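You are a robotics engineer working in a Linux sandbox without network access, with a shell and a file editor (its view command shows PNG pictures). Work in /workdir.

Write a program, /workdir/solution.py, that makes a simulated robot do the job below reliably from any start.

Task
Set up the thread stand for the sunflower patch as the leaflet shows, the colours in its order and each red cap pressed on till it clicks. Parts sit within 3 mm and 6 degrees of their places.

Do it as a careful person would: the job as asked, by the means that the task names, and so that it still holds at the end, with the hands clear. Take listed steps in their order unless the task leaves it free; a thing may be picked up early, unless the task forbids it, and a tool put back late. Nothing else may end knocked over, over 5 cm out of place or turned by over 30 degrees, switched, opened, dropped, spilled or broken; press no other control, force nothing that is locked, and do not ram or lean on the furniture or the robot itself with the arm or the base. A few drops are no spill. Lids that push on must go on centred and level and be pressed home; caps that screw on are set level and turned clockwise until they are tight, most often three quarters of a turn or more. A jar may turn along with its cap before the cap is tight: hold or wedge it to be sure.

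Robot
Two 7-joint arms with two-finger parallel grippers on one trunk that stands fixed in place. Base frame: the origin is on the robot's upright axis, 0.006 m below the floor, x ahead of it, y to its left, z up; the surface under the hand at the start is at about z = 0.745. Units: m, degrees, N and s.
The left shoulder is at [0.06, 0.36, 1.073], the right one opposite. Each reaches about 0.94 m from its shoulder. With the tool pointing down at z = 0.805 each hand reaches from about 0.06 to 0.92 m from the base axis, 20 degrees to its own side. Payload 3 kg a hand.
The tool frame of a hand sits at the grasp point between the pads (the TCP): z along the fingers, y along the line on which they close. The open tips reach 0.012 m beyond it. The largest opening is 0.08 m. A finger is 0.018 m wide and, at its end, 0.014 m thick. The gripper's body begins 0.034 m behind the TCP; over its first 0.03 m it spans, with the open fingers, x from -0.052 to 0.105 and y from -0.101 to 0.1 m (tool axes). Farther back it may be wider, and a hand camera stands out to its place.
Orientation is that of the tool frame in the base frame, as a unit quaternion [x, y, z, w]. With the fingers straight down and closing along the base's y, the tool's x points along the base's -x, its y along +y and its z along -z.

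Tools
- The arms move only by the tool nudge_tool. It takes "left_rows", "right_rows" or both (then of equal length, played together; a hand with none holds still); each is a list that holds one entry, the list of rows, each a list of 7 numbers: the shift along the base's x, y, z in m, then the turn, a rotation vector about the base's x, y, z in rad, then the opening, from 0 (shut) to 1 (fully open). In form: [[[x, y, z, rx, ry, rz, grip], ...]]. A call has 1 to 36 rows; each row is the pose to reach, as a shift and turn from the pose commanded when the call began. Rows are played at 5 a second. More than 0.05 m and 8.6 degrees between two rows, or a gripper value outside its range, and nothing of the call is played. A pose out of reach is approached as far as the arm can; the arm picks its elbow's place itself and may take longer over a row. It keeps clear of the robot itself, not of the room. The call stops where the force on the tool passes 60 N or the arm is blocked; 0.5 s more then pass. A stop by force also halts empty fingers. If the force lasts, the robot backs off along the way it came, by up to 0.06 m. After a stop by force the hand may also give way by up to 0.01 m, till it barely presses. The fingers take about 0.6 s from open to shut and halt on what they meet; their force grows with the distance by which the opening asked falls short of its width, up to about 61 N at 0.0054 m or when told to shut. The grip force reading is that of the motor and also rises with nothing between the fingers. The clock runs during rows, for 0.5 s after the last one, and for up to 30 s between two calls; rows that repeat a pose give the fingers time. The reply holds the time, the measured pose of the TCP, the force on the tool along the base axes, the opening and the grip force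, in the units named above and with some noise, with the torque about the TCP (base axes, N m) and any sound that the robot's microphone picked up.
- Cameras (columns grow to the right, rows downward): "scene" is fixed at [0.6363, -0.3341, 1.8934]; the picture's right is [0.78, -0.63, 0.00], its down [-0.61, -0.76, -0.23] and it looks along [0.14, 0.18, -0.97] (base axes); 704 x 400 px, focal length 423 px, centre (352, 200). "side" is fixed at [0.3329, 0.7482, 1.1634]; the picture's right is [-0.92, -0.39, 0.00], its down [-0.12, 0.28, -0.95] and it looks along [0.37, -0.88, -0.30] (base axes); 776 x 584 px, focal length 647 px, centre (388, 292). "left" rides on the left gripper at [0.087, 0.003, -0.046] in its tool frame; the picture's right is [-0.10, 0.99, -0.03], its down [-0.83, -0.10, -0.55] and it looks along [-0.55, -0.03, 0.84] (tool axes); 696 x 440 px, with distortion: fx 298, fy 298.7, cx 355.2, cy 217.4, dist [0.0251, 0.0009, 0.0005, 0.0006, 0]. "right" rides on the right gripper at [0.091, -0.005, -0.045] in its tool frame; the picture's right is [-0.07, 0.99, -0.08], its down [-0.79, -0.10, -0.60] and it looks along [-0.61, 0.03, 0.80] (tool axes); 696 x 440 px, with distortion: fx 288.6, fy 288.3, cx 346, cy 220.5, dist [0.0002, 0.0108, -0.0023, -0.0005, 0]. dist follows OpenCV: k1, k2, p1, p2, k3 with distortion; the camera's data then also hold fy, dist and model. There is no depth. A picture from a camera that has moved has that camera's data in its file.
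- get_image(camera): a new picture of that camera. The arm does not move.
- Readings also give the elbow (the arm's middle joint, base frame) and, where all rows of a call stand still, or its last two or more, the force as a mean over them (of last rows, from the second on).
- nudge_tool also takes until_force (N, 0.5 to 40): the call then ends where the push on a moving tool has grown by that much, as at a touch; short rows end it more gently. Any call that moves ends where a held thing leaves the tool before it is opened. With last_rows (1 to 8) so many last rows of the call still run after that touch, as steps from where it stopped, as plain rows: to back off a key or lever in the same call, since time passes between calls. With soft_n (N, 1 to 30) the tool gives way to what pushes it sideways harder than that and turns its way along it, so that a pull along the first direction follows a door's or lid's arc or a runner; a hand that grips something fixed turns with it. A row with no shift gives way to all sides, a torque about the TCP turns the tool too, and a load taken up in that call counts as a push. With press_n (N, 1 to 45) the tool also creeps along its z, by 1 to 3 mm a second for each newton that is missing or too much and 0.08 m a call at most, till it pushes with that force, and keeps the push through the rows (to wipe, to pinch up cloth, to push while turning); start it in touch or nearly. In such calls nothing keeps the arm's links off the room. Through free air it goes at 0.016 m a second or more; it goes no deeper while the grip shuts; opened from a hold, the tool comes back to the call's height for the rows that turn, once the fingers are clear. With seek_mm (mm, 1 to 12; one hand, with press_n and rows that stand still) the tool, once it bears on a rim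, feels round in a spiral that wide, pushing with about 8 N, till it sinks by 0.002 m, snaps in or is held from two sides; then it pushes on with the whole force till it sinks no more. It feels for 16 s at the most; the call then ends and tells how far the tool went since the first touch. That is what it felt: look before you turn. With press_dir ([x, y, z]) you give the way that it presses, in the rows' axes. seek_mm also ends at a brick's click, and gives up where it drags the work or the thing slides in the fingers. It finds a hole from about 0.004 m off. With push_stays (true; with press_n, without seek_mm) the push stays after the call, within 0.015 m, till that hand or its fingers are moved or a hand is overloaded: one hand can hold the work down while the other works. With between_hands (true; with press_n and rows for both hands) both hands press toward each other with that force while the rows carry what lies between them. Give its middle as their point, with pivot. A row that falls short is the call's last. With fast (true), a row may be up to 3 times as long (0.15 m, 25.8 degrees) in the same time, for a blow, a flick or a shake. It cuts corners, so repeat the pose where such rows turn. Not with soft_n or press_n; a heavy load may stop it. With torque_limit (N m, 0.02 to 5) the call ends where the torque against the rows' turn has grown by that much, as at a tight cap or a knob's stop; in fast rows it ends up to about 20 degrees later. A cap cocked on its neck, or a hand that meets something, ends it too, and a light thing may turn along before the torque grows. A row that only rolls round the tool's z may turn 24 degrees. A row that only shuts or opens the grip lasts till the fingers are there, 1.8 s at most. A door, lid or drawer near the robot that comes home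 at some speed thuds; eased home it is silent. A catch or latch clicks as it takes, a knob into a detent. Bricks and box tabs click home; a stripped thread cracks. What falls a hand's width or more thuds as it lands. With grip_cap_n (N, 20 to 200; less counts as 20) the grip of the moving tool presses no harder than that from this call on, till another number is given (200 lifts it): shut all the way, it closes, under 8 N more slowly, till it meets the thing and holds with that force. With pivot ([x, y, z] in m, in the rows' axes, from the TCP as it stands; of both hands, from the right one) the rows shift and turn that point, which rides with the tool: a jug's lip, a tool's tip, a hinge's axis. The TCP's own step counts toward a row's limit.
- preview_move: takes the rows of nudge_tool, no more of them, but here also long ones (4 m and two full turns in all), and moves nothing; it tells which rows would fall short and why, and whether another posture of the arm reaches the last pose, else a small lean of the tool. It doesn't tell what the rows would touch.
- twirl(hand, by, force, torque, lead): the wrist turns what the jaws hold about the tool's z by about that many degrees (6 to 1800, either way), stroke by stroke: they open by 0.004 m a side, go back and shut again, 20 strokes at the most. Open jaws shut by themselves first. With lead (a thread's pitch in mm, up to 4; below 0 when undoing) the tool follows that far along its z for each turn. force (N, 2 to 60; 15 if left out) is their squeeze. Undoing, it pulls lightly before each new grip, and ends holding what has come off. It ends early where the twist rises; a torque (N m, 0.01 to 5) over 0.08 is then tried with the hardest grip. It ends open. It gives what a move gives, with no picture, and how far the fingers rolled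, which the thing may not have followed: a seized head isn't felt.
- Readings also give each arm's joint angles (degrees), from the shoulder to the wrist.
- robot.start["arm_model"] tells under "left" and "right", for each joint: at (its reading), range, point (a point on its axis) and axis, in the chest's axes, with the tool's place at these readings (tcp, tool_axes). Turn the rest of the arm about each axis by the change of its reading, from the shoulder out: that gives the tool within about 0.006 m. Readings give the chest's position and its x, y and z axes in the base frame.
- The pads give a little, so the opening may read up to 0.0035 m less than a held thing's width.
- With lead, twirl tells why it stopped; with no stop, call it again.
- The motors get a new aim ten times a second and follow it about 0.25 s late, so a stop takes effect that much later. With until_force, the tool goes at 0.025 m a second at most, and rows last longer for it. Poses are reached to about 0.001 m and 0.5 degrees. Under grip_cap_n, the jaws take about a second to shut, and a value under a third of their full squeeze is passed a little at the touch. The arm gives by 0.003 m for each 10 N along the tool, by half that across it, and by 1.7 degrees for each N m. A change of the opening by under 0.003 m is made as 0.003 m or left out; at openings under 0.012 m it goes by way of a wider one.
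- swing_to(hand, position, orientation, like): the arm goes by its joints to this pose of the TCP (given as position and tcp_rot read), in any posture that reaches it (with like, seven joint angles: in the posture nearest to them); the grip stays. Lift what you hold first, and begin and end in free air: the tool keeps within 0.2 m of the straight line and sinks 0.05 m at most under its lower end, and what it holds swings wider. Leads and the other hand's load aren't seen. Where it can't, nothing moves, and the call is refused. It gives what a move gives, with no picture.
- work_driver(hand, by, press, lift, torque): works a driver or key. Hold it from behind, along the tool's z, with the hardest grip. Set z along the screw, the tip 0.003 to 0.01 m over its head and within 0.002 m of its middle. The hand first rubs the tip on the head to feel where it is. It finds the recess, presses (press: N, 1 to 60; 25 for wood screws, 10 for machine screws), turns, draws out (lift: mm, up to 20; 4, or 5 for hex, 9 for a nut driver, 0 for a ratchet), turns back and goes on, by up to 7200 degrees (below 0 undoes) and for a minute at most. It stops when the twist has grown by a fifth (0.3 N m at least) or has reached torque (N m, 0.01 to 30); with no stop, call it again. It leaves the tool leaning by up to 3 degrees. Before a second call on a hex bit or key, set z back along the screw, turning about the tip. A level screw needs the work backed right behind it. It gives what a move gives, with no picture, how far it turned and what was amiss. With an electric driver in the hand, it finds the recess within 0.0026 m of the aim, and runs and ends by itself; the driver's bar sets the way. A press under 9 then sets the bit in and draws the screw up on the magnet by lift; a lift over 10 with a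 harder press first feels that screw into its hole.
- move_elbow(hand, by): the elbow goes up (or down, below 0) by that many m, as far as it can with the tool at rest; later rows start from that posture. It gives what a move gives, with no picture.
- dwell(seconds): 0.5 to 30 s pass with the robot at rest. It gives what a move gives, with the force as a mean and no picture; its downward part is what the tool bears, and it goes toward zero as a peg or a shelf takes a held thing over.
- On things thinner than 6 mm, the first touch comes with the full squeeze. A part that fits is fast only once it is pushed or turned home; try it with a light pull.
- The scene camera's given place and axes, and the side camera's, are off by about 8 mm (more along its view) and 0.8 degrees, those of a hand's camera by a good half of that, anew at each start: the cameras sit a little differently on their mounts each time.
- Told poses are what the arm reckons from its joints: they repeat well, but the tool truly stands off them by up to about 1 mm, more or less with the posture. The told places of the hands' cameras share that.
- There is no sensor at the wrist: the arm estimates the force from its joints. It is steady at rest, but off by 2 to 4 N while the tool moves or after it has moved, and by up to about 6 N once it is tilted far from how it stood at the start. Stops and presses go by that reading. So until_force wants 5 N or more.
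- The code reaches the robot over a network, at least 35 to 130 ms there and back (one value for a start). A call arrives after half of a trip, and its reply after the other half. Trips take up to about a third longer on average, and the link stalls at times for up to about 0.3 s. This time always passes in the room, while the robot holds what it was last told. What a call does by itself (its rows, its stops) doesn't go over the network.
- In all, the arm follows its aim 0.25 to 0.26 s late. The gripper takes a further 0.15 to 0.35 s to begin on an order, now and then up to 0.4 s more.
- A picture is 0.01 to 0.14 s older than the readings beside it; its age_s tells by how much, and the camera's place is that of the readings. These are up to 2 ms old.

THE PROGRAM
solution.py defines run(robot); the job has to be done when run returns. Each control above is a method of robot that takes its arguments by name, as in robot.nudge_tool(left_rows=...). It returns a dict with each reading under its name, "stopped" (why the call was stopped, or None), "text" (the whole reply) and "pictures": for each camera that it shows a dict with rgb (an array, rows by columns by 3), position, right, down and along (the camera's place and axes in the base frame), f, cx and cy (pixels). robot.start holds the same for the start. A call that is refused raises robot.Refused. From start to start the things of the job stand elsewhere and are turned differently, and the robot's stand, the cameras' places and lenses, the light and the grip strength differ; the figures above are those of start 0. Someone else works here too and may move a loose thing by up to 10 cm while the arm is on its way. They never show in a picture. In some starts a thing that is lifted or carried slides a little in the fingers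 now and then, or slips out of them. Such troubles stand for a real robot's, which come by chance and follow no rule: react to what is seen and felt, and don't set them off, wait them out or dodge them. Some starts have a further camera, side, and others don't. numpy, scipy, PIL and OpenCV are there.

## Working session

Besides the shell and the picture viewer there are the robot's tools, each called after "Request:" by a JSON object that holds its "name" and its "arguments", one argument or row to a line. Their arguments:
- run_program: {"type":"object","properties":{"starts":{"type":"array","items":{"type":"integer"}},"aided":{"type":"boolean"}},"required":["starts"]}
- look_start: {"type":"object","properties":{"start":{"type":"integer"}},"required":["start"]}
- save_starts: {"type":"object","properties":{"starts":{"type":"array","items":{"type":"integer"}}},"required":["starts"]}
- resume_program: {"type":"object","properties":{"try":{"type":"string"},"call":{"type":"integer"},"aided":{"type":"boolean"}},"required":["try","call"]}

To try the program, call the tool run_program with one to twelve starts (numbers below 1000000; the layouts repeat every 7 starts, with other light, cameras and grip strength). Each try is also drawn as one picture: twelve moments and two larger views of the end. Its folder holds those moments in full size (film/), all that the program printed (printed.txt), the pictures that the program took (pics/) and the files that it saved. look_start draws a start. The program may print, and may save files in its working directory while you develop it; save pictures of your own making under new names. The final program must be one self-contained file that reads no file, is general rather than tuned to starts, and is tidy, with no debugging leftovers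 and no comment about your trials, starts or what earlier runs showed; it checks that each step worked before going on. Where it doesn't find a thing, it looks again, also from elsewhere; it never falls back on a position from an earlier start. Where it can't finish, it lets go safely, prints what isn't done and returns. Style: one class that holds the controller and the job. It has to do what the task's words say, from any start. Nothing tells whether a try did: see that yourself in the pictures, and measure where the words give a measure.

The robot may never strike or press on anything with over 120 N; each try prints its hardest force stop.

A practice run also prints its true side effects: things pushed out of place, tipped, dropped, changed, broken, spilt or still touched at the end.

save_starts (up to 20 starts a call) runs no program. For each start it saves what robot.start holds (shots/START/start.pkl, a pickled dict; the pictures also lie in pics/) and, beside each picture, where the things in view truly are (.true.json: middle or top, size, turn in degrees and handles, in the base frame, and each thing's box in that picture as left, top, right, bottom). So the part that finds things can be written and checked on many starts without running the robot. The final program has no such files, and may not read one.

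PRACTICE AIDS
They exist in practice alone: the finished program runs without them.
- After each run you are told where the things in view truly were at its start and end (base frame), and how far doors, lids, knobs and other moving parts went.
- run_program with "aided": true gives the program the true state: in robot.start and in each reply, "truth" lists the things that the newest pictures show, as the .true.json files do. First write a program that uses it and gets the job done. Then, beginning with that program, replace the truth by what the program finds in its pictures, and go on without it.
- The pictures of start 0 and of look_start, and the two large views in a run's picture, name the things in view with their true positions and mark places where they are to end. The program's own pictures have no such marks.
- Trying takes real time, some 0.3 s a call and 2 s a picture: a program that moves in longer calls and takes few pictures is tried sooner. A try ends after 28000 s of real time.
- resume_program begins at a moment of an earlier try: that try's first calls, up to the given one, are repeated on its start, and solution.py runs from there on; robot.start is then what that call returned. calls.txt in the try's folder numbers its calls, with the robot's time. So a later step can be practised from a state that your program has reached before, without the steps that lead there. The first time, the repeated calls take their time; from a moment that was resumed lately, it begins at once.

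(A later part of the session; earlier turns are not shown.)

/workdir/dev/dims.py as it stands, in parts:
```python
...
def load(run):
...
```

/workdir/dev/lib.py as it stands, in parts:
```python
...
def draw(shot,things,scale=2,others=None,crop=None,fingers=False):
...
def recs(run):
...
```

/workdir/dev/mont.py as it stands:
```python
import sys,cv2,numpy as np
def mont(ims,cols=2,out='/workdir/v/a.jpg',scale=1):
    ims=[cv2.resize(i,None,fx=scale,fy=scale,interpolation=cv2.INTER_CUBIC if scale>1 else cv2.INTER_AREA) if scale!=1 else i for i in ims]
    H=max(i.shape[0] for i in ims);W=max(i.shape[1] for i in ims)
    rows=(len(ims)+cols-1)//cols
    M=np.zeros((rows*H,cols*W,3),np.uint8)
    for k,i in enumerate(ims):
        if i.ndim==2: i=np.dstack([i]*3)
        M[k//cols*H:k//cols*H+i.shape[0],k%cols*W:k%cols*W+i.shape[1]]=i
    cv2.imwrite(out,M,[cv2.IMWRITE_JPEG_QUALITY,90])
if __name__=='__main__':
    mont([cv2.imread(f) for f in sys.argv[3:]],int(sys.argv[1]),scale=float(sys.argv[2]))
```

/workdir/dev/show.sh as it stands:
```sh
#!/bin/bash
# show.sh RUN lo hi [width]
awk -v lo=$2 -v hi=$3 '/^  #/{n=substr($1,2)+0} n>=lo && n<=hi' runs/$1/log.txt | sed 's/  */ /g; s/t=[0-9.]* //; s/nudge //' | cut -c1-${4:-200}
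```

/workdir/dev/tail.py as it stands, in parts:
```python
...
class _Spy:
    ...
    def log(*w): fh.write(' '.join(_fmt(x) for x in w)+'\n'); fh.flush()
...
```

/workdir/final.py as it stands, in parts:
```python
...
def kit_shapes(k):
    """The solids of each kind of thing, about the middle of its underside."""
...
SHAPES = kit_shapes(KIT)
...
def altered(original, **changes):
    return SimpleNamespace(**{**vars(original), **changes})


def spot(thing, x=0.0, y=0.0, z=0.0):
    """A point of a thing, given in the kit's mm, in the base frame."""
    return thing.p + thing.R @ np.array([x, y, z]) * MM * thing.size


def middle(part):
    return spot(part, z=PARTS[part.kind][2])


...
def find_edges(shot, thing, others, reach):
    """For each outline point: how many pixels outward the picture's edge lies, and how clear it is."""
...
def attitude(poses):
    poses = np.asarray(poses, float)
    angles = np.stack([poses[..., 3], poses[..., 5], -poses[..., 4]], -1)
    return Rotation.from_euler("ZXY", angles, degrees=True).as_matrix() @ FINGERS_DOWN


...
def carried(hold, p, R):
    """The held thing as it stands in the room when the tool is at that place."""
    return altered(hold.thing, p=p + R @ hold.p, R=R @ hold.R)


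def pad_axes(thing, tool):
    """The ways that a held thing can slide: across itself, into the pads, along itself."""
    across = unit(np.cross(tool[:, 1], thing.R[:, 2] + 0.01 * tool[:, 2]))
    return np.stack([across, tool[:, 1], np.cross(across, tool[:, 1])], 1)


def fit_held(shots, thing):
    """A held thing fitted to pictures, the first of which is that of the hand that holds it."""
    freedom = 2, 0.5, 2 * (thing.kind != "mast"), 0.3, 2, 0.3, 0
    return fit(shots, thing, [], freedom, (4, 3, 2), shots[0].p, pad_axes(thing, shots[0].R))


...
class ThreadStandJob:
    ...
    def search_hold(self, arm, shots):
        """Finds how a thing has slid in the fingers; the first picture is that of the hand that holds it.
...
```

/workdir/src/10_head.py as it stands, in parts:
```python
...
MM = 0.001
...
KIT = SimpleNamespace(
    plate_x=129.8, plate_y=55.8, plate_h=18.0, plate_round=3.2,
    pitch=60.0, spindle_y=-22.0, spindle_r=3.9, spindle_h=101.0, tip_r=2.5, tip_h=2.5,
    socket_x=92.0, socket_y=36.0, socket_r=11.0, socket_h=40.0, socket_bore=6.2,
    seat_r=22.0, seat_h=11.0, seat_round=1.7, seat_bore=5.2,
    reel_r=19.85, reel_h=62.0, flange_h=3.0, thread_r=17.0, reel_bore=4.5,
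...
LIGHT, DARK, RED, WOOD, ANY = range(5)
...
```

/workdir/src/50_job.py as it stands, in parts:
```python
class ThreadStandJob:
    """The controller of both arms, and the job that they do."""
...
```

```bash
cd /workdir && grep -v look runs/016_start30/log.txt | sed 's/  */ /g; s/F\[[^]]*\]//; s/d=\[[^]]*\]//; s/w0.[0-9./]*//' | cut -c1-190 | grep -v '^left_\|^chest'
```

```text
 #152 move_ r t=487.2 n=1  {'hand': 'right', 'by': 0.3} -> [0.6026, -0.1871, 0.9605]   q[158, -23, -138, 108, -11, 68, 25] ['right hand out of reach, approached as far as the arm can: row 1'
[0] time_s: 487.2
right_position: [0.6026, -0.1871, 0.9605]
right_tcp_rot: [0.001, 0.992, 0.004, -0.13]
right_contact_force: [0.0, 1.0, -0.8]
right_wrist_torque: [0.0, -0.06, 0.08]
right_gripper_width: 0.0536
right_grasp_force: 0.0
right_joint angles: [158.3, -23.9, -138.0, 108.3, -11.1, 68.1, 25.2]
right_elbow: [0.252, -0.377, 1.3369]
right hand out of reach, approached as far as the arm can: row 1
 #153 dwell r t=488.3 n=1  {'seconds': 0.5} -> [0.6028, -0.1874, 0.9604]   q[158, -24, -137, 108, -11, 68, 25] 
 #154 swing l t=490.7 n=1  {'hand': 'left', 'position': [0.45, 0.48, 1.0377067494134915], 'like': [-10, -26, 0, 150, -10, 48, -125], 'orientation': [0.862729915662821, 0.4980973490458727, 0.
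 #155 move_ r t=491.6 n=1  {'hand': 'right', 'by': 0.3} -> [0.6028, -0.1876, 0.9604]   q[158, -24, -137, 108, -11, 68, 25] ['right hand out of reach, approached as far as the arm can: row 1'
 #156 nudge r t=496.1 n=19  -> [0.4498, -0.4795, 1.0378]   q[129, 31, -143, 152, 15, 47, -147] 
 #157 swing r t=501.2 n=1  {'hand': 'right', 'position': [0.45, -0.48, 1.0377067494134915], 'like': [-10, -26, 0, 150, -10, 48, -125], 'orientation': [0.862729915662821, -0.4980973490458727,
 #158 nudge r t=505.7 n=19  -> [0.6025, -0.5169, 0.9601]   q[-16, 17, 1, 109, -4, 67, -12] 
 #160 nudge r t=509.2 n=13  -> [0.5872, -0.5566, 0.9532]   q[-26, 11, 6, 123, -1, 46, -79] 
 #162 nudge r t=513.9 n=19  -> [0.5578, -0.4609, 0.9536]   q[-13, 2, 2, 134, 0, 42, 48] 
 #164 nudge r t=516.8 n=10  -> [0.5964, -0.1867, 0.9606]   q[-2, 17, 19, 111, 3, 64, 34] 
 #166 nudge r t=520.4 n=13  -> [0.5688, -0.2189, 0.9535]   q[-6, 6, 22, 130, -3, 44, -22] 
 #168 nudge r t=524.5 n=16  -> [0.5578, -0.1311, 0.9534]   q[6, 9, 18, 126, -3, 45, 87] 
 #170 nudge r t=528.8 n=17  -> [0.8158, -0.56, 0.9459]   q[-26, 49, 7, 66, 33, 62, 83] 
 #172 nudge r t=535.6 n=30  -> [0.7977, -0.583, 0.9321]   q[-37, 47, 25, 74, -7, 53, -56] 
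 #174 nudge r t=540.1 n=18  -> [0.8276, -0.4605, 0.9531]   q[-8, 50, 1, 58, -1, 70, 53] 
 #176 nudge r t=546.5 n=27  -> [0.4501, -0.4799, 1.0378]   q[-20, -25, 6, 152, -6, 46, -131] 
 #177 nudge l t=549.5 n=12  -> [0.53, 0.1534, 0.9513]   q[-7, 0, 32, 142, -66, 26, -75] 
 #179 nudge l t=552.9 n=12  -> [0.4498, 0.4805, 1.0374]   q[-11, -25, -4, 151, -11, 47, -127] 
 #180 nudge r t=557.3 n=18  -> [0.5684, 0.122, 0.9531]   q[16, 38, 34, 87, -23, 61, 16] 
 #182 nudge r t=561.8 n=18  -> [0.45, -0.4804, 1.0378]   q[-22, -25, 7, 152, -5, 46, -132] 
 #183 nudge l t=564.9 n=12  -> [0.5614, 0.2213, 0.9528]   q[-1, 4, 17, 131, -2, 43, -42] 
 #185 nudge l t=568.4 n=13  -> [0.5936, 0.4916, 0.9632]   q[-16, 15, 4, 112, -4, 67, -10] 
 #187 nudge l t=571.9 n=13  -> [0.5751, 0.4403, 0.9529]   q[-10, 4, 1, 131, 0, 43, 51] 
 #189 nudge l t=576.6 n=19  -> [0.5603, 0.5518, 0.9537]   q[-22, 7, 1, 128, 0, 44, -81] 
 #191 nudge l t=581.5 n=20  -> [0.7997, 0.4836, 0.9513]   q[-19, 32, 9, 101, -40, 13, -137] 
 #193 nudge l t=589.0 n=33  -> [0.8265, 0.4525, 0.9529]   q[0, 50, -12, 59, 10, 70, 28] 
 #195 nudge l t=592.6 n=14  -> [0.8155, 0.5347, 0.9536]   q[-12, 51, 0, 57, 0, 71, -53] 
 #197 nudge l t=596.6 n=15  -> [0.4503, 0.4801, 1.0371]   q[-14, -25, 0, 152, -9, 46, -129] 
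 #198 nudge r t=599.8 n=12  -> [0.5319, -0.457, 0.9458]   q[-57, 0, 34, 145, -101, -2, -80] 
 #200 nudge r t=605.3 n=23  -> [0.569, -0.5485, 0.9534]   q[-47, 9, 27, 127, -5, 45, -56] 
 #202 nudge r t=609.4 n=16  -> [0.5578, -0.4608, 0.953]   q[-35, 3, 23, 134, -1, 43, 50] 
cpu 3.6544
```

```bash
cd /workdir && rm -rf runs/016_*; cat dev/showheld.py dev/held.py; dev/show.sh 015_start28 115 175 170; grep -h '\] own reel' runs/01[45]_*/log.txt | awk '{print $NF}' | sort -n | tr '\n' ' '
```

```text
import sys; sys.path.insert(0,'dev')
from lib import *
ims=[]
for a in sys.argv[1:]:
    run,ns=a.split(':'); ns=list(map(int,ns.split(',')))
    for r in recs(run):
        if r.n in ns:
            H=[carried(a.held,a.aim[:3],attitude(a.aim)) for a in r.arms if a.held]
            ims.append(draw(r.shot,H+[r.stand],1))
mont(ims,2)
# replays search_hold on recorded side looks
import sys; sys.path.insert(0,'dev')
from lib import *
for a in sys.argv[1:]:
    run,lo,hi=a.split(':'); R=recs(run)
    for s,r in zip(R,R[1:]):
        H=[a for a in r.arms if a.held]
        if not H or not int(lo)<=r.n<=int(hi) or s.n!=r.n-1 or s.shot.hand==r.shot.hand: continue
        arm=H[0]; job=ThreadStandJob.__new__(ThreadStandJob); vars(job).update(r.state)
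        shots=sorted([r.shot,s.shot],key=lambda x:x.hand!=arm.hand)
        job.in_hand=lambda a:carried(a.held,shots[0].p,shots[0].R); out=[]; job.note=lambda *w:out.append(w)
        t=job.in_hand(arm); x=min([x for x in r.truth if x['name'].endswith(t.kind)],key=lambda x:np.linalg.norm(middle(t)-x['centre']))
        t0=time.time(); job.search_hold(arm,shots); u=job.in_hand(arm)
        print(r.n,t.kind,'err before',((x['centre']-middle(t))/MM).round(0),'after',((x['centre']-middle(u))/MM).round(0),'tilt',x['tilt'],'%.1f'%lean(u),'sup %.2f>%.2f'%out[0][-3:-1],'%.1fs'%(time.time()-t0))
        ims=globals().setdefault('ims',[]); ims+=[draw(x,[u],2,[],crop=(middle(t)+(0.035*UP if x is shots[0] and t.kind=='mast' else 0),115)) for x in shots]
mont((ims[::2]+ims[1::2])[:6],3)
 #115 look left
[29] placed reel [0.1926 0.0643 0.2372] 0.2247 0.9262 0.6168
[29] plan reel 90.0000 left 0.8986 [ 0.8284 0.1323 0.7868 -14.9122 35. 0. ] 
 #116 l n=11 d=[ 60.2 205.1 -29.8] -> [0.8283, 0.1318, 0.8465] F[2.0, 1.3, -1.8] w0.0483/0.1 q[1, 54, 15, 84, -46, 10, -145] 
 #117 look left
[30] measure reel [ 0.1509 -0.2264 0.3036] 0.9328 1.0000
 #118 l n=13 d=[ 0.2 -0.1 -60. ] {'until_force': 9} -> [0.8286, 0.1319, 0.7868] F[2.0, 1.9, -0.4] w0.0483/0.2 q[3, 61, 11, 79, -48, 6, -142] 
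 #119 l n=2 d=[0. 0. 0.] {'grip_cap_n': 40} -> [0.8285, 0.132, 0.7868] F[1.4, 2.4, -0.8] w0.034/35.0 q[3, 61, 11, 79, -48, 6, -142] 
[30] gripped reel 34.0000 37.9183 [-0.0952 -0.0572 0.0328]
 #120 l n=4 d=[ 0. 0. 20.] -> [0.8289, 0.1323, 0.8066] F[1.0, 1.8, -1.8] w0.034/34.5 q[2, 58, 13, 81, -47, 8, -143] 
 #121 l n=23 d=[ -91.8 -252.9 121.3] -> [0.7374, -0.1208, 0.928] F[0.7, 2.3, -1.0] w0.034/34.7 q[35, 54, 6, 62, -45, 50, -98] 
 #122 look left
[30] measure stand [ 0.2238 -0.0335 -0.245 ] 0.8754 0.8456
[30] own reel [-0.1685 0.0142 -0.0756] 0.3282
 #123 r n=13 d=[325.2 163.8 -27.9] -> [0.775, -0.3159, 1.0166] F[-0.6, -0.9, 2.5] w0.0478/0.1 q[1, 43, -14, 67, 51, 91, -119] 
 #124 look right
 #125 r n=13 d=[-325.1 -163.8 28. ] -> [0.4504, -0.4799, 1.0447] F[0.9, -0.8, -0.8] w0.0478/0.1 q[6, -27, -21, 150, -22, 50, -119] 
 #126 look left
[32] hold reel [10.0032 3.039 -7.4779] [ 0.0075 20.8163 0.0036] -0.0143 0.0288 0.3389
 #127 l n=9 d=[-2.5 -0.5 9.8] -> [0.7341, -0.1212, 0.9377] F[1.8, 0.2, -2.3] w0.034/34.7 q[28, 60, 19, 48, -29, 64, -125] 
 #128 look left
[32] measure stand [-0.3027 -0.0477 -0.0126] 0.8645 0.8703
[32] own reel [-1.2796 -0.4889 -1.2346] 0.3938
 #129 r n=13 d=[324.4 163.7 -28. ] -> [0.7742, -0.3162, 1.0171] F[-1.5, -0.5, 2.2] w0.0478/0.1 q[3, 44, -17, 67, 52, 92, -120] 
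 #130 look right
 #131 r n=13 d=[-324.4 -163.7 28. ] -> [0.4503, -0.4798, 1.045] F[0.3, 0.1, -1.1] w0.0478/0.0 q[9, -28, -23, 150, -24, 51, -117] 
 #132 look left
[33] hold reel [-2.9386 -0.6581 1.5823] [ 0.0239 -7.5146 0.013 ] -0.0083 0.0363 0.3476
 #133 l n=3 d=[ 0.3 0. -1.6] -> [0.7345, -0.1214, 0.9364] F[0.9, 0.5, -0.3] w0.034/34.6 q[29, 55, 15, 58, -34, 55, -118] 
 #134 look left
[33] measure stand [-0.0412 0.1328 -0.1793] 0.8916 0.9036
[33] own reel [-0.5369 -0.3746 0.6567] 0.4088
 #135 r n=13 d=[324.2 163.7 -27.7] -> [0.7737, -0.3164, 1.0176] F[-0.8, -0.6, 2.8] w0.0478/0.2 q[3, 44, -18, 67, 53, 92, -120] 
 #136 look right
 #137 r n=13 d=[-324.2 -163.7 27.6] -> [0.4504, -0.4797, 1.045] F[0.7, -0.3, -1.0] w0.0478/0.1 q[11, -28, -25, 150, -25, 51, -117] 
 #138 look left
[34] hold reel [ 0.4184 -0.3701 0.9426] [ 0.0041 -0.8858 0.0066] 0.0705 0.0705 0.3902
 #139 l n=1 d=[-0.1 0. -2.1] -> [0.7349, -0.121, 0.9341] F[0.5, 1.0, -1.2] w0.034/34.3 q[29, 54, 15, 60, -35, 52, -118] 
 #140 l n=36 d=[ -0.1 -0.1 -113.8] {'until_force': 9} -> [0.7358, -0.1219, 0.8891] F[0.9, 1.4, -0.1] w0.034/34.1 q[29, 59, 14, 59, -36, 50, -116] stopped in row 20 (left 
[34] down 67.7669 of 68.7687 early 0.0000 [ 1.2203 -0.5983]
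 #141 l n=5 d=[0. 0. 0.] {'press_n': 10, 'seek_mm': 4, 'press_dir': [0, 0, -1]} -> [0.7387, -0.1224, 0.8883] F[3.2, 3.4, 6.9] w0.034/34.1 q[29, 59, 13, 58, -36, 50, -116]
[34] sought 66.9669 [ 4.1203 -1.0983]
 #142 l n=2 d=[ 0. 0. 21.8] -> [0.7364, -0.1233, 0.9046] F[1.6, 0.4, -1.1] w0.034/33.7 q[29, 58, 14, 58, -36, 51, -117] 
 #143 l n=7 d=[-1.9 2. 30.4] -> [0.7351, -0.1217, 0.9356] F[-0.6, 1.2, -0.8] w0.034/33.9 q[29, 55, 15, 59, -35, 53, -118] 
 #144 look left
[35] measure stand [ 0.3562 -0.0048 -0.1677] 0.8977 0.9137
[35] own reel [-0.3506 -0.2631 0.0579] 0.4207
 #145 r n=13 d=[324.9 163.3 -27.3] -> [0.775, -0.3166, 1.0172] F[0.0, -0.6, 2.6] w0.0478/0.1 q[4, 44, -19, 67, 54, 92, -121] 
 #146 look right
 #147 r n=13 d=[-325. -163.4 27.3] -> [0.4502, -0.48, 1.0452] F[1.4, 0.3, -1.1] w0.0478/0.1 q[13, -29, -27, 150, -26, 52, -116] 
 #148 look left
[36] hold reel [-0.2123 -0.5336 0.5383] [ 0.023 -1.2078 0.0177] 0.0826 0.0826 0.4065
 #149 l n=1 d=[ 0.2 -2.1 -2.7] -> [0.7349, -0.1241, 0.9319] F[2.1, 1.1, -0.4] w0.034/34.2 q[29, 55, 14, 60, -36, 51, -116] 
 #150 l n=36 d=[ 0.2 0.2 -112.5] {'until_force': 9} -> [0.7362, -0.1245, 0.8885] F[0.6, 1.4, -1.6] w0.034/33.9 q[30, 58, 13, 60, -37, 48, -115] stopped in row 20 (left ha
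[36] down 67.5510 of 68.7687 early 0.0000 [ 0.8648 -0.7286]
 #151 l n=5 d=[0. 0. 0.] {'press_n': 10, 'seek_mm': 5, 'press_dir': [0, 0, -1]} -> [0.7396, -0.128, 0.888] F[2.4, 3.7, 7.5] w0.034/34.5 q[30, 60, 13, 57, -37, 49, -115] [
[36] sought 67.0510 [ 4.2648 -4.2286]
 #152 l n=2 d=[ 0. 0. 21.7] -> [0.7384, -0.1282, 0.9043] F[0.4, 2.1, -2.4] w0.034/33.9 q[30, 58, 13, 57, -37, 50, -116] 
 #153 l n=7 d=[-3.4 6.9 30.3] -> [0.7351, -0.1214, 0.9342] F[1.2, 0.8, -2.1] w0.034/33.8 q[29, 54, 14, 61, -36, 51, -116] 
 #154 look left
[36] measure stand [-0.0625 0.1124 -0.2408] 0.8969 0.9090
[36] own reel [-0.4546 -0.1317 -0.2303] 0.4203
 #155 r n=13 d=[325. 163.6 -28.3] -> [0.775, -0.3157, 1.0169] F[-1.4, -0.8, 2.2] w0.0478/0.0 q[5, 45, -21, 66, 56, 93, -120] 
 #156 look right
 #157 r n=13 d=[-325. -163.7 28.2] -> [0.45, -0.4797, 1.0452] F[0.3, -0.6, -1.4] w0.0478/0.0 q[16, -30, -30, 150, -28, 52, -114] 
 #158 look left
[37] hold reel [-0.1584 -0.0854 0.1735] [ 0.0041 -0.3595 0.0028] 0.0767 0.0767 0.3983
 #159 l n=1 d=[ 0.1 0.3 -1.8] -> [0.7352, -0.1212, 0.9331] F[0.6, 2.1, -1.9] w0.034/34.0 q[29, 54, 14, 61, -36, 51, -116] 
 #160 l n=36 d=[ -0. 0.1 -112.7] {'until_force': 9} -> [0.7357, -0.1214, 0.8883] F[1.6, 0.5, 0.2] w0.034/34.5 q[30, 58, 13, 61, -37, 47, -114] stopped in row 19 (left han
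[37] down 67.2295 of 68.7687 early 0.0000 [ 0.5498 -0.3385]
 #161 l n=5 d=[0. 0. 0.] {'press_n': 10, 'seek_mm': 6, 'press_dir': [0, 0, -1]} -> [0.7412, -0.1192, 0.8823] F[5.5, 0.9, -0.2] w0.034/34.4 q[30, 59, 12, 60, -38, 47, -114
[37] sought 61.2295 [6.0498 1.8615]
 #162 l n=3 d=[ 0. 0. 27.5] -> [0.7398, -0.1198, 0.9092] F[0.7, 1.4, -1.6] w0.034/34.6 q[29, 56, 13, 60, -37, 49, -116] 
 #163 l n=7 d=[-4.7 -1.3 25.6] -> [0.7351, -0.121, 0.9356] F[0.8, 0.8, -1.2] w0.034/34.0 q[29, 54, 13, 62, -36, 51, -116] 
 #164 look left
[37] measure stand [-0.463 0.1264 -0.2948] 0.9009 0.9091
[37] own reel [-0.8532 -0.2158 -0.5074] 0.3915
 #165 r n=13 d=[324.8 163.9 -27.1] -> [0.7749, -0.3152, 1.018] F[-0.3, -0.6, 2.0] w0.0478/0.0 q[7, 45, -24, 66, 57, 94, -121] 
 #166 look right
 #167 r n=13 d=[-324.9 -164.1 27. ] -> [0.4502, -0.4795, 1.045] F[1.5, -0.5, -0.9] w0.0478/0.0 q[18, -30, -31, 150, -29, 53, -113] 
 #168 look left
[39] hold reel [-0.5732 -0.2663 0.1312] [ 0.0218 -1.2579 0.0134] 0.0859 0.0859 0.4101
 #169 l n=1 d=[-0.5 2.7 -1.7] -> [0.7344, -0.1173, 0.933] F[0.5, 2.4, -2.7] w0.034/33.9 q[29, 52, 13, 64, -38, 49, -114] 
 #170 l n=36 d=[ 0.1 -0.3 -113.5] {'until_force': 9} -> [0.7357, -0.1186, 0.888] F[1.9, 0.3, -0.3] w0.034/33.9 q[30, 57, 12, 63, -39, 46, -113] stopped in row 20 (left ha
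[39] down 67.1914 of 68.7687 early 0.0000 [ 1.0982 -0.2996]
 #171 l n=5 d=[0. 0. 0.] {'press_n': 10, 'seek_mm': 7, 'press_dir': [0, 0, -1]} -> [0.7356, -0.1214, 0.8189] F[-0.3, 1.8, 0.6] w0.034/33.9 q[34, 63, 5, 63, -46, 38, -103]
[39] sought -1.9086 [ 0.9982 -3.0996]
 #172 l n=2 d=[0. 0. 0.] -> [0.7355, -0.1214, 0.8188] F[0.3, 1.0, -0.5] w0.044/0.1 q[34, 63, 5, 63, -46, 38, -103] 
 #173 l n=5 d=[ 0. 0. 50.] -> [0.7359, -0.1208, 0.8685] F[0.4, 2.4, -0.7] w0.044/0.1 q[33, 57, 6, 66, -45, 40, -105] 
 #174 look left
[39] placed reel [ 0.1177 -0.1917 0.3909] 0.1854 0.9173 0.6275
 #175 l n=29 d=[-41.7 120.8 109.2] -> [0.6938, -0.0008, 0.9781] F[-0.1, 0.8, -1.4] w0.044/0.0 q[32, 29, -3, 94, -1, 40, 10] 
0.2322 0.3282 0.3915 0.3938 0.4088 0.4203 0.4207 0.4457 0.5283 0.5283 0.5393 0.5463 0.5612 0.5644 0.5700 0.5741 0.5768 0.5880 0.5897 0.6136 0.6228 0.6314 0.6465 0.6508 0.6616 0.6617 0.6655 0.6667 0.6706 0.6740 0.6765 0.6774 0.6785 0.6786 0.6842 0.6875 0.6908 0.6946 0.6968 0.6977 0.6979 0.7004 0.7064 0.7082 0.7088 0.7096 0.7112 0.7144 0.7167 0.7183 0.7184 0.7222 0.7223 0.7237 0.7248 0.7271 0.7289 0.7291 0.7311 0.7372 0.7432 0.7470 0.7504 0.7531 0.7549 0.7568 0.7572 0.7580 0.7588 0.7671 0.7738 0.7812 0.7839 0.7857 0.7864 0.7868 0.7894 0.7969 0.8054 0.8061 0.8139 0.8211 0.8267 0.8277 0.8406 0.8417 0.8427 0.8428 0.8469 0.8477 0.8548 0.8553 0.8657 0.8676 0.9113 0.9292 
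```

```bash
cd /workdir && cat > dev/showheld.py <<'E'
import sys; sys.path.insert(0,'dev')
from lib import *
ims=[]
for a in sys.argv[1:]:
    run,ns=a.split(':'); ns=list(map(int,ns.split(',')))
    for r in recs(run):
        if r.n in ns:
            H=[carried(a.held,a.aim[:3],attitude(a.aim)) for a in r.arms if a.held]
            ims.append(draw(r.shot,H,1.7,crop=(middle(H[0]),100)))
mont(ims,4)
E
python3 dev/showheld.py 015_start28:122,124 015_start38:107,109 014_start22:81,83 015_start33:82,84; grep -l '\] own reel.* 0.[2345][0-9]*$' runs/01[45]_*/log.txt
```

```text
runs/014_start22/log.txt
runs/014_start23/log.txt
runs/014_start28/log.txt
runs/015_start28/log.txt
runs/015_start33/log.txt
runs/015_start34/log.txt
runs/015_start35/log.txt
runs/015_start37/log.txt
runs/015_start38/log.txt
```

View /workdir/v/a.jpg

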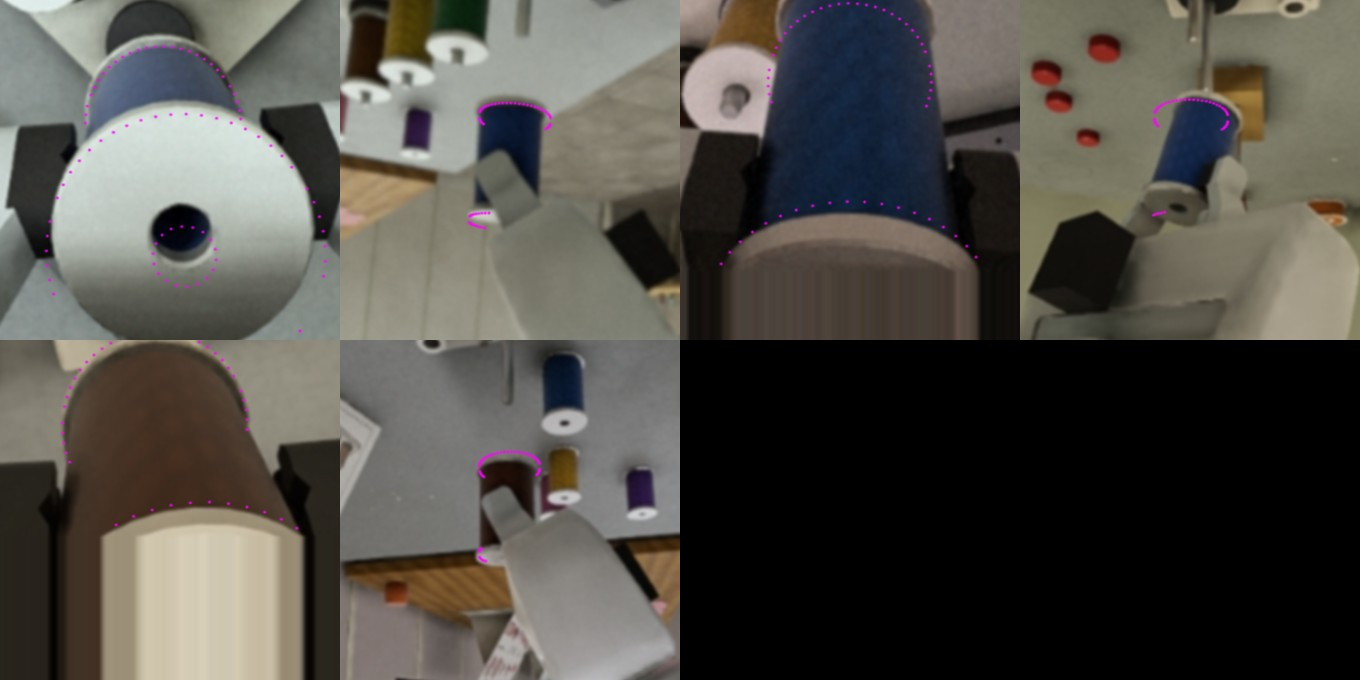

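```bash
cd /workdir && cat > dev/heldreel.py <<'E'
import sys,re; sys.path.insert(0,'dev')
from lib import *
import os
if not os.path.exists('/tmp/hr.pkl'):
    C=[]
    for d in sorted(glob.glob('runs/01[45]_*')):
        L=open(d+'/log.txt').read().split('\n'); n=0; own=[]; hold=[]
        for l in L:
            if l.startswith('  #'): n=int(l.split()[0][1:])
            if '] own ' in l: own.append(n)
            if '] hold ' in l: hold.append(n)
        R=recs(d[5:]); seen=set()
        for i,r in enumerate(R):
            if r.n in own:
                arm=next(a for a in r.arms if a.held); 
                side=[R[i+2].shot,R[i+1].shot] if i+2<len(R) and R[i+2].n in hold else None
                for s in [r.shot]+(side or []): s.rgb=s.rgb.astype(np.float16)
                if arm.held.thing.kind in ('reel',) or side and arm.held.thing.kind!='mast': C.append((d[5:],r.n,arm,r.shot,side,r.others if hasattr(r,'others') else r.things))
    pickle.dump(C,open('/tmp/hr.pkl','wb'))
C=pickle.load(open('/tmp/hr.pkl','rb'))
for c in C:
    for s in [c[3]]+(c[4] or []): s.rgb=s.rgb.astype(np.float32)
    c[2].held.thing.shape=SHAPES[c[2].held.thing.kind]
E
cat > /tmp/t.py <<'E'
exec(open('dev/heldreel.py').read())
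print(len(C))
# measure offsets (mm) of each solid's outline at the believed hold, where support is good
sh=SHAPES['reel']; sh[2].tone=ANY
res={i:[] for i in range(4)}
for d,n,arm,shot,side,_ in C:
    if arm.held.thing.kind!='reel' or side: continue
    t=carried(arm.held,shot.p,shot.R); s=fit_held([shot],t)
    for i in range(4):
        u=altered(s,shape=[x if j==i else altered(x,tone=None) for j,x in enumerate(sh)])
        e=find_edges(shot,u,[],5)
        if e: res[i].append((np.median(e.offset),np.median(abs(e.offset)),(abs(e.offset)<1).mean(),e.clear.mean(),len(e.offset)))
for i in res: print(i,len(res[i]),np.median(res[i],0))
E
python3 /tmp/t.py
```

```text
120
0 73 [-0.0196  0.1584  0.8846  0.9638 28.    ]
1 48 [ 0.1687  0.4293  0.8333  1.     18.    ]
2 71 [ 1.6457  1.7483  0.359   0.9878 42.    ]
3 71 [-0.144   0.8701  0.5294  0.7546 33.    ]
```

```bash
cd /workdir && cat > /tmp/t.py <<'E'
exec(open('dev/heldreel.py').read())
CC=[c for c in C if c[2].held.thing.kind=='reel' and not c[4]][::2]
for tr,fh in itertools.product((17,17.4,17.7,18,18.3),(2.5,3,3.5)):
    sh=kit_shapes(altered(KIT,thread_r=tr,flange_h=fh))['reel']; sh[2].tone=ANY
    res={i:[] for i in range(4)}; sup=[]
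    for d,n,arm,shot,side,_ in CC:
        t=altered(carried(arm.held,shot.p,shot.R),shape=sh); s=fit_held([shot],t); sup.append(s.support)
        for i in range(4):
            u=altered(s,shape=[x if j==i else altered(x,tone=None) for j,x in enumerate(sh)])
            e=find_edges(shot,u,[],4)
            if e: res[i].append((np.median(e.offset),(abs(e.offset)<1).mean()))
    print(tr,fh,np.percentile(sup,[5,50]).round(2),*[np.median(res[i],0).round(2) for i in res])
E
python3 /tmp/t.py
```

```text
17 2.5 [0.54 0.62] [-0.02  0.88] [0.03 0.89] [0.98 0.48] [-0.07  0.52]
17 3 [0.53 0.64] [-0.01  0.91] [0.11 0.83] [0.93 0.49] [-0.23  0.56]
17 3.5 [0.52 0.64] [-0.03  0.88] [0.2  0.46] [0.84 0.52] [-0.45  0.56]
17.4 2.5 [0.56 0.67] [-0.02  0.9 ] [0.03 0.89] [0.55 0.56] [-0.98  0.21]
17.4 3 [0.59 0.7 ] [-0.01  0.92] [0.13 0.83] [0.43 0.62] [0.07 0.45]
17.4 3.5 [0.59 0.73] [-0.01  0.92] [0.19 0.44] [0.37 0.64] [0.06 0.55]
17.7 2.5 [0.55 0.66] [-0.    0.91] [-0.05  0.89] [0.51 0.52] [-1.13  0.26]
17.7 3 [0.55 0.65] [0.   0.92] [0.17 0.88] [0.44 0.58] [-1.31  0.18]
17.7 3.5 [0.52 0.68] [-0.    0.92] [0.28 0.38] [0.27 0.58] [0.3  0.24]
18 2.5 [0.52 0.62] [-0.    0.91] [0.06 0.83] [0.57 0.47] [-0.99  0.32]
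18 3 [0.53 0.62] [-0.01  0.92] [0.26 0.89] [0.48 0.51] [-1.3   0.28]
18 3.5 [0.52 0.62] [0.01 0.92] [0.38 0.45] [0.27 0.55] [-1.59  0.19]
18.3 2.5 [0.53 0.66] [0.01 0.91] [0.01 0.92] [0.53 0.47] [-0.48  0.44]
18.3 3 [0.56 0.63] [-0.    0.92] [0.24 0.89] [0.46 0.51] [-1.    0.35]
18.3 3.5 [0.55 0.62] [-0.01  0.92] [0.25 0.51] [0.4  0.55] [-1.34  0.29]
```

```bash
cd /workdir && cat > /tmp/t.py <<'E'
exec(open('dev/heldreel.py').read())
CC=[c for c in C if c[2].held.thing.kind=='reel' and not c[4]][3::12]
sh=kit_shapes(altered(KIT,thread_r=17.4,flange_h=3.2))['reel']; sh[2].tone=ANY
ims=[]
for d,n,arm,shot,side,_ in CC[:6]:
    t=altered(carried(arm.held,shot.p,shot.R),shape=sh); s=fit_held([shot],t); print(d,n,s.support,(s.p-t.p)/MM)
    ims.append(draw(shot,[s],3,crop=(spot(s,z=20),75)))
mont(ims,3)
E
python3 /tmp/t.py
```

```text
014_start20 126 0.7386097597882029 [0.0277 0.0066 0.6016]
014_start25 82 0.7068529171864755 [ 1.6973 -0.6453  0.5526]
014_start28 124 0.7272727272727273 [-0.6053 -0.0559  0.7449]
014_start31 132 0.6221797019812711 [ 0.9535 -0.2156  0.1699]
015_start31 90 0.7942587940316451 [-0.1563  0.3068  1.1962]
015_start35 140 0.7021696252465484 [-0.2364  0.5412 -0.5571]
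```

View /workdir/v/a.jpg

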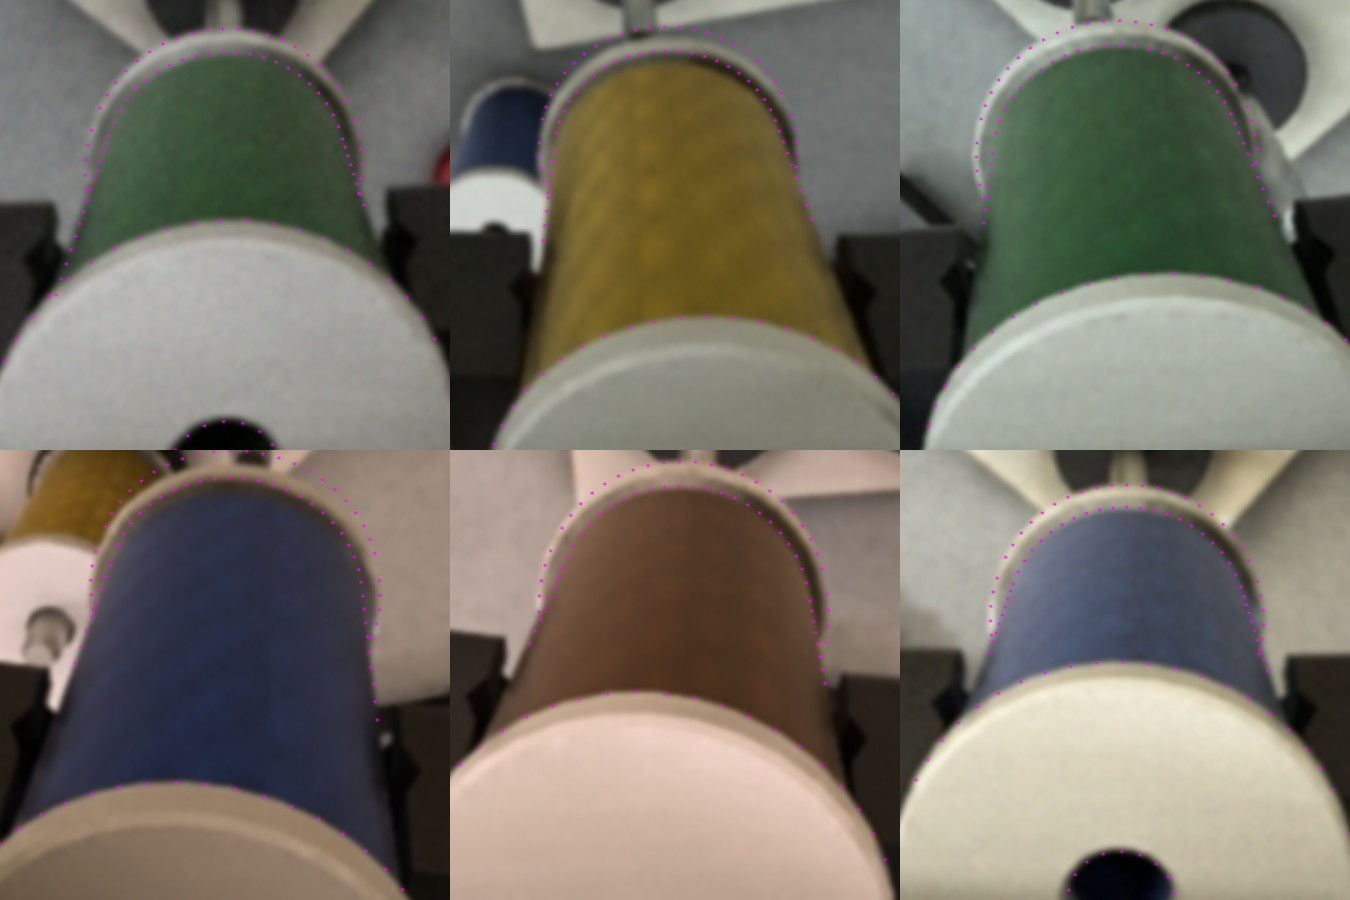

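```bash
cd /workdir && cat > /tmp/t.py <<'E'
exec(open('dev/heldreel.py').read())
def halved(shot):
    return altered(shot, rgb=cv2.pyrDown(shot.rgb), focal=shot.focal / 2, centre=shot.centre / 2)
sh0=SHAPES['reel']
sh=kit_shapes(altered(KIT,thread_r=17.2))['reel']; sh[2].tone=ANY; sh[2].weight=0.6
S=[]
for d,n,arm,shot,side,_ in C:
    t=carried(arm.held,shot.p,shot.R)
    if t.kind=='reel': t=altered(t,shape=sh); arm.held.thing=altered(arm.held.thing,shape=sh)
    s=fit_held([halved(shot)],t)
    if not side: S.append([s.support,*abs(s.p-t.p)/MM]); continue
    out=[]
    for sd in (side,[halved(side[0]),side[1]]):
        a=altered(arm); job=ThreadStandJob.__new__(ThreadStandJob); job.in_hand=lambda a:carried(a.held,side[0].p,side[0].R); job.note=lambda *w:out.append(w)
        job.search_hold(a,sd)
    print(d,n,t.kind,'own %.2f'%s.support,((s.p-t.p)/MM).round(0),*['| %s r%.0f %.2f>%.2f'%(w[2].round(0),w[3][1],w[4],w[5]) for w in out])
print(np.percentile(S,[0,5,50,95,100],axis=0))
E
python3 /tmp/t.py
```

```text
014_start22 82 reel own 0.51 [2. 0. 0.] | [1. 0. 0.] r2 0.14>0.14 | [1. 0. 0.] r2 0.12>0.12
014_start22 106 reel own 0.59 [1. 2. 0.] | [0. 1. 0.] r-0 0.20>0.20 | [1. 1. 0.] r1 0.24>0.24
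014_start22 122 reel own 0.56 [0. 1. 0.] | [0. 0. 1.] r-0 0.18>0.18 | [1. 1. 1.] r1 0.20>0.20
014_start22 138 reel own 0.54 [1. 1. 1.] | [0. 0. 1.] r-0 0.19>0.19 | [1. 1. 1.] r1 0.21>0.21
014_start23 114 reel own 0.64 [2. 0. 0.] | [ 0. -0. -1.] r0 0.22>0.22 | [ 0. -0. -1.] r1 0.27>0.27
014_start24 42 seat own 0.74 [-0. -0.  0.] | [ 1. -0.  2.] r-0 0.22>0.22 | [ 1. -0.  2.] r-0 0.23>0.23
014_start24 244 bar own 0.66 [ 0. -0.  1.] | [ 0. -0.  1.] r-0 0.27>0.27 | [ 0. -0.  1.] r-0 0.29>0.29
014_start24 250 bar own 0.66 [ 0. -0.  0.] | [-0.  0. -0.] r0 0.26>0.26 | [-0.  0. -0.] r0 0.29>0.29
014_start26 117 reel own 0.70 [ 0. -1. -0.] | [ 0. -1. -1.] r1 0.26>0.26 | [ 0. -0. -1.] r1 0.31>0.31
014_start28 108 reel own 0.62 [1. 1. 0.] | [ 0.  0. -0.] r1 0.23>0.23 | [ 0.  0. -0.] r2 0.26>0.26
014_start31 306 bar own 0.62 [0. 0. 0.] | [0. 0. 1.] r-0 0.23>0.23 | [0. 0. 1.] r-0 0.26>0.26
014_start31 316 bar own 0.52 [ 0.  0. -0.] | [ 0. -0.  0.] r0 0.23>0.23 | [ 0.  0. -0.] r0 0.24>0.24
014_start31 326 bar own 0.61 [ 0.  0. -0.] | [-0.  0. -0.] r-0 0.22>0.22 | [-0.  0. -0.] r-0 0.26>0.26
014_start31 335 bar own 0.55 [ 0.  0. -0.] | [-0.  0.  0.] r-0 0.21>0.21 | [-0. -0.  0.] r-0 0.24>0.24
014_start31 344 bar own 0.52 [ 0. -0. -0.] | [ 0. -0.  0.] r0 0.21>0.21 | [ 0. -0.  0.] r0 0.23>0.23
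014_start31 353 bar own 0.76 [ 0. -0. -0.] | [-0. -0. -0.] r0 0.25>0.25 | [-0. -0. -0.] r0 0.29>0.29
014_start31 369 bar own 0.55 [ 0.  1. -0.] | [ 0.  1. -0.] r-1 0.22>0.22 | [0. 1. 0.] r-0 0.24>0.24
014_start31 378 bar own 0.52 [ 0.  0. -0.] | [-0. -0. -0.] r0 0.20>0.20 | [-0. -0. -0.] r0 0.23>0.23
014_start31 387 bar own 0.52 [ 0.  0. -0.] | [ 0. -0.  0.] r0 0.21>0.21 | [ 0. -0. -0.] r0 0.23>0.23
014_start31 397 bar own 0.52 [ 0.  0. -0.] | [-0. -0.  0.] r-0 0.21>0.21 | [-0.  0. -0.] r-0 0.23>0.23
014_start31 406 bar own 0.54 [ 0.  0. -0.] | [-0.  0. -0.] r0 0.23>0.23 | [-0.  0. -0.] r0 0.24>0.24
014_start31 416 bar own 0.76 [-0. -0. -0.] | [-0. -0.  0.] r1 0.24>0.24 | [-0. -0.  0.] r1 0.28>0.28
014_start31 432 bar own 0.55 [ 0.  1. -0.] | [0. 0. 0.] r-0 0.22>0.22 | [0. 0. 0.] r-0 0.25>0.25
014_start31 441 bar own 0.59 [ 0.  0. -0.] | [ 0.  0. -0.] r-0 0.22>0.22 | [ 0.  0. -0.] r-0 0.25>0.25
015_start27 266 bar own 0.63 [-0. -0.  0.] | [-0.  0.  0.] r0 0.23>0.23 | [-0. -0.  0.] r0 0.27>0.27
015_start28 94 reel own 0.64 [ 1.  1. -0.] | [ 0.  0. -0.] r0 0.23>0.23 | [ 1.  0. -0.] r1 0.26>0.26
015_start28 122 reel own 0.62 [ 2.  1. -4.] | [ 1.  1. -4.] r2 0.25>0.25 | [ 1.  1. -4.] r2 0.27>0.27
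015_start28 128 reel own 0.39 [-2. -0. -1.] | [-8. -1.  6.] r-19 -0.07>0.31 | [-8. -1.  6.] r-19 0.02>0.30
015_start28 134 reel own 0.45 [-2. -0. -0.] | [-5. -1.  4.] r-11 -0.01>0.33 | [-4. -0.  4.] r-11 0.05>0.31
015_start28 144 reel own 0.48 [-3. -0. -0.] | [-4. -1.  3.] r-10 0.00>0.31 | [-4. -0.  3.] r-9 0.09>0.29
015_start28 154 reel own 0.56 [-3. -1.  0.] | [-4. -0.  2.] r-9 0.02>0.31 | [-4. -0.  2.] r-8 0.09>0.28
015_start28 164 reel own 0.52 [-1. -0. -0.] | [-4. -0.  2.] r-8 0.05>0.30 | [-3. -0.  2.] r-7 0.10>0.30
015_start31 47 seat own 0.66 [-0.  0. -0.] | [-0.  0.  1.] r-0 0.26>0.26 | [-0.  0.  1.] r-0 0.26>0.26
015_start31 264 bar own 0.51 [0. 0. 0.] | [ 0. -0.  1.] r-0 0.21>0.21 | [ 0. -0.  1.] r-0 0.25>0.25
015_start33 82 reel own 0.62 [ 2. -1.  1.] | [ 1. -0.  2.] r1 0.17>0.17 | [ 1. -0.  1.] r1 0.19>0.19
015_start33 247 bar own 0.61 [ 0. -0.  1.] | [0. 0. 0.] r-1 0.07>0.14 | [ 0. -1.  2.] r-0 0.14>0.14
015_start34 111 reel own 0.54 [ 2. -0. -0.] | [ 0.  0. -1.] r0 0.13>0.13 | [ 0.  0. -1.] r1 0.12>0.12
015_start34 127 reel own 0.71 [ 1.  1. -0.] | [-0.  0. -1.] r-0 0.20>0.20 | [ 0.  0. -1.] r-0 0.26>0.26
015_start35 96 reel own 0.51 [ 2. -0. -1.] | [-0.  0. -2.] r-0 0.14>0.14 | [-0.  0. -2.] r1 0.15>0.15
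015_start35 112 reel own 0.65 [ 1.  1. -0.] | [-0.  0. -2.] r0 0.25>0.25 | [-0.  0. -2.] r1 0.26>0.26
015_start36 82 reel own 0.67 [ 2. -0. -0.] | [-0. -0.  0.] r-0 0.12>0.12 | [ 1. -0. -0.] r2 0.12>0.12
015_start36 278 bar own 0.75 [0. 0. 1.] | [0. 0. 1.] r0 0.24>0.24 | [0. 0. 1.] r0 0.32>0.32
015_start37 90 reel own 0.55 [ 1. -0. -0.] | [-0.  0. -0.] r-0 0.22>0.22 | [ 0.  0. -0.] r0 0.20>0.20
015_start37 118 reel own 0.59 [1. 0. 0.] | [-0.  0.  0.] r0 0.22>0.22 | [-0.  0.  0.] r1 0.25>0.25
015_start37 264 bar own 0.76 [ 0. -0.  0.] | [ 0. -0.  0.] r-0 0.27>0.27 | [ 0. -0.  0.] r-0 0.36>0.36
015_start38 107 reel own 0.32 [ 2. -1.  1.] | [ 4. -3. -8.] r17 -0.08>0.21 | [ 4. -3. -8.] r17 -0.04>0.29
015_start38 258 bar own 0.64 [-0.  0. -2.] | [-0.  0. -1.] r-1 0.21>0.21 | [ 0. -1. -1.] r0 0.25>0.25
[[0.5337 0.038  0.0177 0.0038]
 [0.5936 0.1263 0.0677 0.0292]
 [0.7107 0.9228 0.4571 0.2941]
 [0.8742 2.0135 1.1807 0.8323]
 [1.     2.9332 1.3597 3.2278]]
```

```bash
cd /workdir && cat > /tmp/t.py <<'E'
exec(open('dev/heldreel.py').read())
for tr,w,lw in ((17,0,.5),(16.2,.4,.5),(16.5,.4,.5),(16.8,.4,.5),(16.5,.25,.5),(17,.25,.5)):
  sh=kit_shapes(altered(KIT,thread_r=tr))['reel']; sh[2].tone=ANY if w else None; sh[2].weight=w; sh[3].weight=lw
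  S=[]; O=[]
  for d,n,arm,shot,side,_ in C:
    t=carried(arm.held,shot.p,shot.R)
    if t.kind!='reel': continue
    t=altered(t,shape=sh); arm.held.thing=altered(arm.held.thing,shape=sh)
    s=fit_held([shot],t)
    bad=(d=='015_start28' and n>=122) or (d,n)==('015_start38',107)
    if not bad: S.append([s.support,*((s.p-t.p)@pad_axes(t,shot.R))/MM])
    if side and (not bad or n in(122,107,164)):
        out=[]
        a=altered(arm); job=ThreadStandJob.__new__(ThreadStandJob); job.in_hand=lambda a:carried(a.held,side[0].p,side[0].R); job.note=lambda *w:out.append(w)
        job.search_hold(a,side)
        if bad: print('   ',d,n,'own %.2f'%s.support,*['| %s r%.0f %.2f>%.2f'%(w[2].round(0),w[3][1],w[4],w[5]) for w in out])
        else: O.append((out[0][5],np.linalg.norm(out[0][2]),abs(out[0][3][1])))
  print(tr,w,lw,*np.percentile(S,[0,10,50,90,100],axis=0).T.round(2),'side',np.min(O,0).round(2),np.max(O,0).round(2))
E
python3 /tmp/t.py
```

```text
    015_start28 122 own 0.30 | [-1. -0. -3.] r-1 0.01>0.01
    015_start28 164 own 0.40 | [-1. -0.  0.] r-1 0.09>0.09
    015_start38 107 own 0.22 | [ 3. -2. -8.] r17 -0.08>0.20
17 0 0.5 [0.44 0.58 0.73 0.84 0.93] [-1.03 -0.59 -0.03  0.37  0.93] [-0.67 -0.37 -0.09  0.3   0.46] [-2.71 -0.28  0.44  1.03  1.42] side [0.03 0.26 0.  ] [0.23 2.01 0.88]
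    015_start28 122 own 0.28 | [ 2.  1. -4.] r3 0.01>0.12
    015_start28 164 own 0.39 | [-2. -0.  2.] r-5 0.05>0.12
    015_start38 107 own 0.28 | [ 3. -2. -8.] r17 -0.06>0.18
16.2 0.4 0.5 [0.37 0.49 0.58 0.65 0.93] [-1.48 -1.09 -0.5   0.16  0.45] [-0.67 -0.35 -0.09  0.3   0.47] [-2.71 -0.29  0.37  0.85  1.41] side [0.05 0.3  0.05] [0.23 2.13 1.79]
    015_start28 122 own 0.29 | [ 1.  1. -4.] r3 0.08>0.13
    015_start28 164 own 0.40 | [-3. -0.  2.] r-6 0.05>0.15
    015_start38 107 own 0.30 | [ 3. -2. -8.] r17 -0.06>0.21
16.5 0.4 0.5 [0.4  0.52 0.62 0.7  0.93] [-1.51 -0.95 -0.31  0.12  0.77] [-0.66 -0.33 -0.09  0.31  0.55] [-2.71 -0.28  0.36  0.81  1.23] side [0.06 0.17 0.04] [0.26 2.13 1.5 ]
    015_start28 122 own 0.28 | [ 1.  1. -4.] r2 0.14>0.19
    015_start28 164 own 0.42 | [-3. -0.  2.] r-6 0.07>0.15
    015_start38 107 own 0.29 | [ 3. -2. -8.] r17 -0.06>0.23
16.8 0.4 0.5 [0.43 0.52 0.65 0.75 0.93] [-2.42 -0.87 -0.12  0.27  0.94] [-0.68 -0.35 -0.08  0.3   0.49] [-2.71 -0.28  0.45  0.96  1.4 ] side [0.09 0.17 0.04] [0.24 2.12 1.21]
    015_start28 122 own 0.30 | [ 1.  1. -4.] r2 0.06>0.14
    015_start28 164 own 0.40 | [-3. -0.  2.] r-6 0.07>0.14
    015_start38 107 own 0.31 | [ 3. -2. -8.] r17 -0.06>0.23
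16.5 0.25 0.5 [0.43 0.53 0.65 0.73 0.93] [-1.1  -0.81 -0.17  0.26  0.79] [-0.66 -0.36 -0.08  0.3   0.46] [-2.71 -0.28  0.39  0.9   1.26] side [0.05 0.28 0.05] [0.26 2.08 1.35]
    015_start28 122 own 0.30 | [ 1.  1. -4.] r2 0.10>0.19
    015_start28 164 own 0.42 | [-4. -0.  2.] r-8 0.08>0.25
    015_start38 107 own 0.26 | [ 3. -2. -8.] r17 -0.09>0.24
17 0.25 0.5 [0.46 0.56 0.68 0.78 0.93] [-1.41 -0.66 -0.01  0.36  0.93] [-0.67 -0.37 -0.08  0.3   0.47] [-2.71 -0.27  0.47  1.02  1.45] side [0.09 0.28 0.03] [0.24 2.05 1.06]
```

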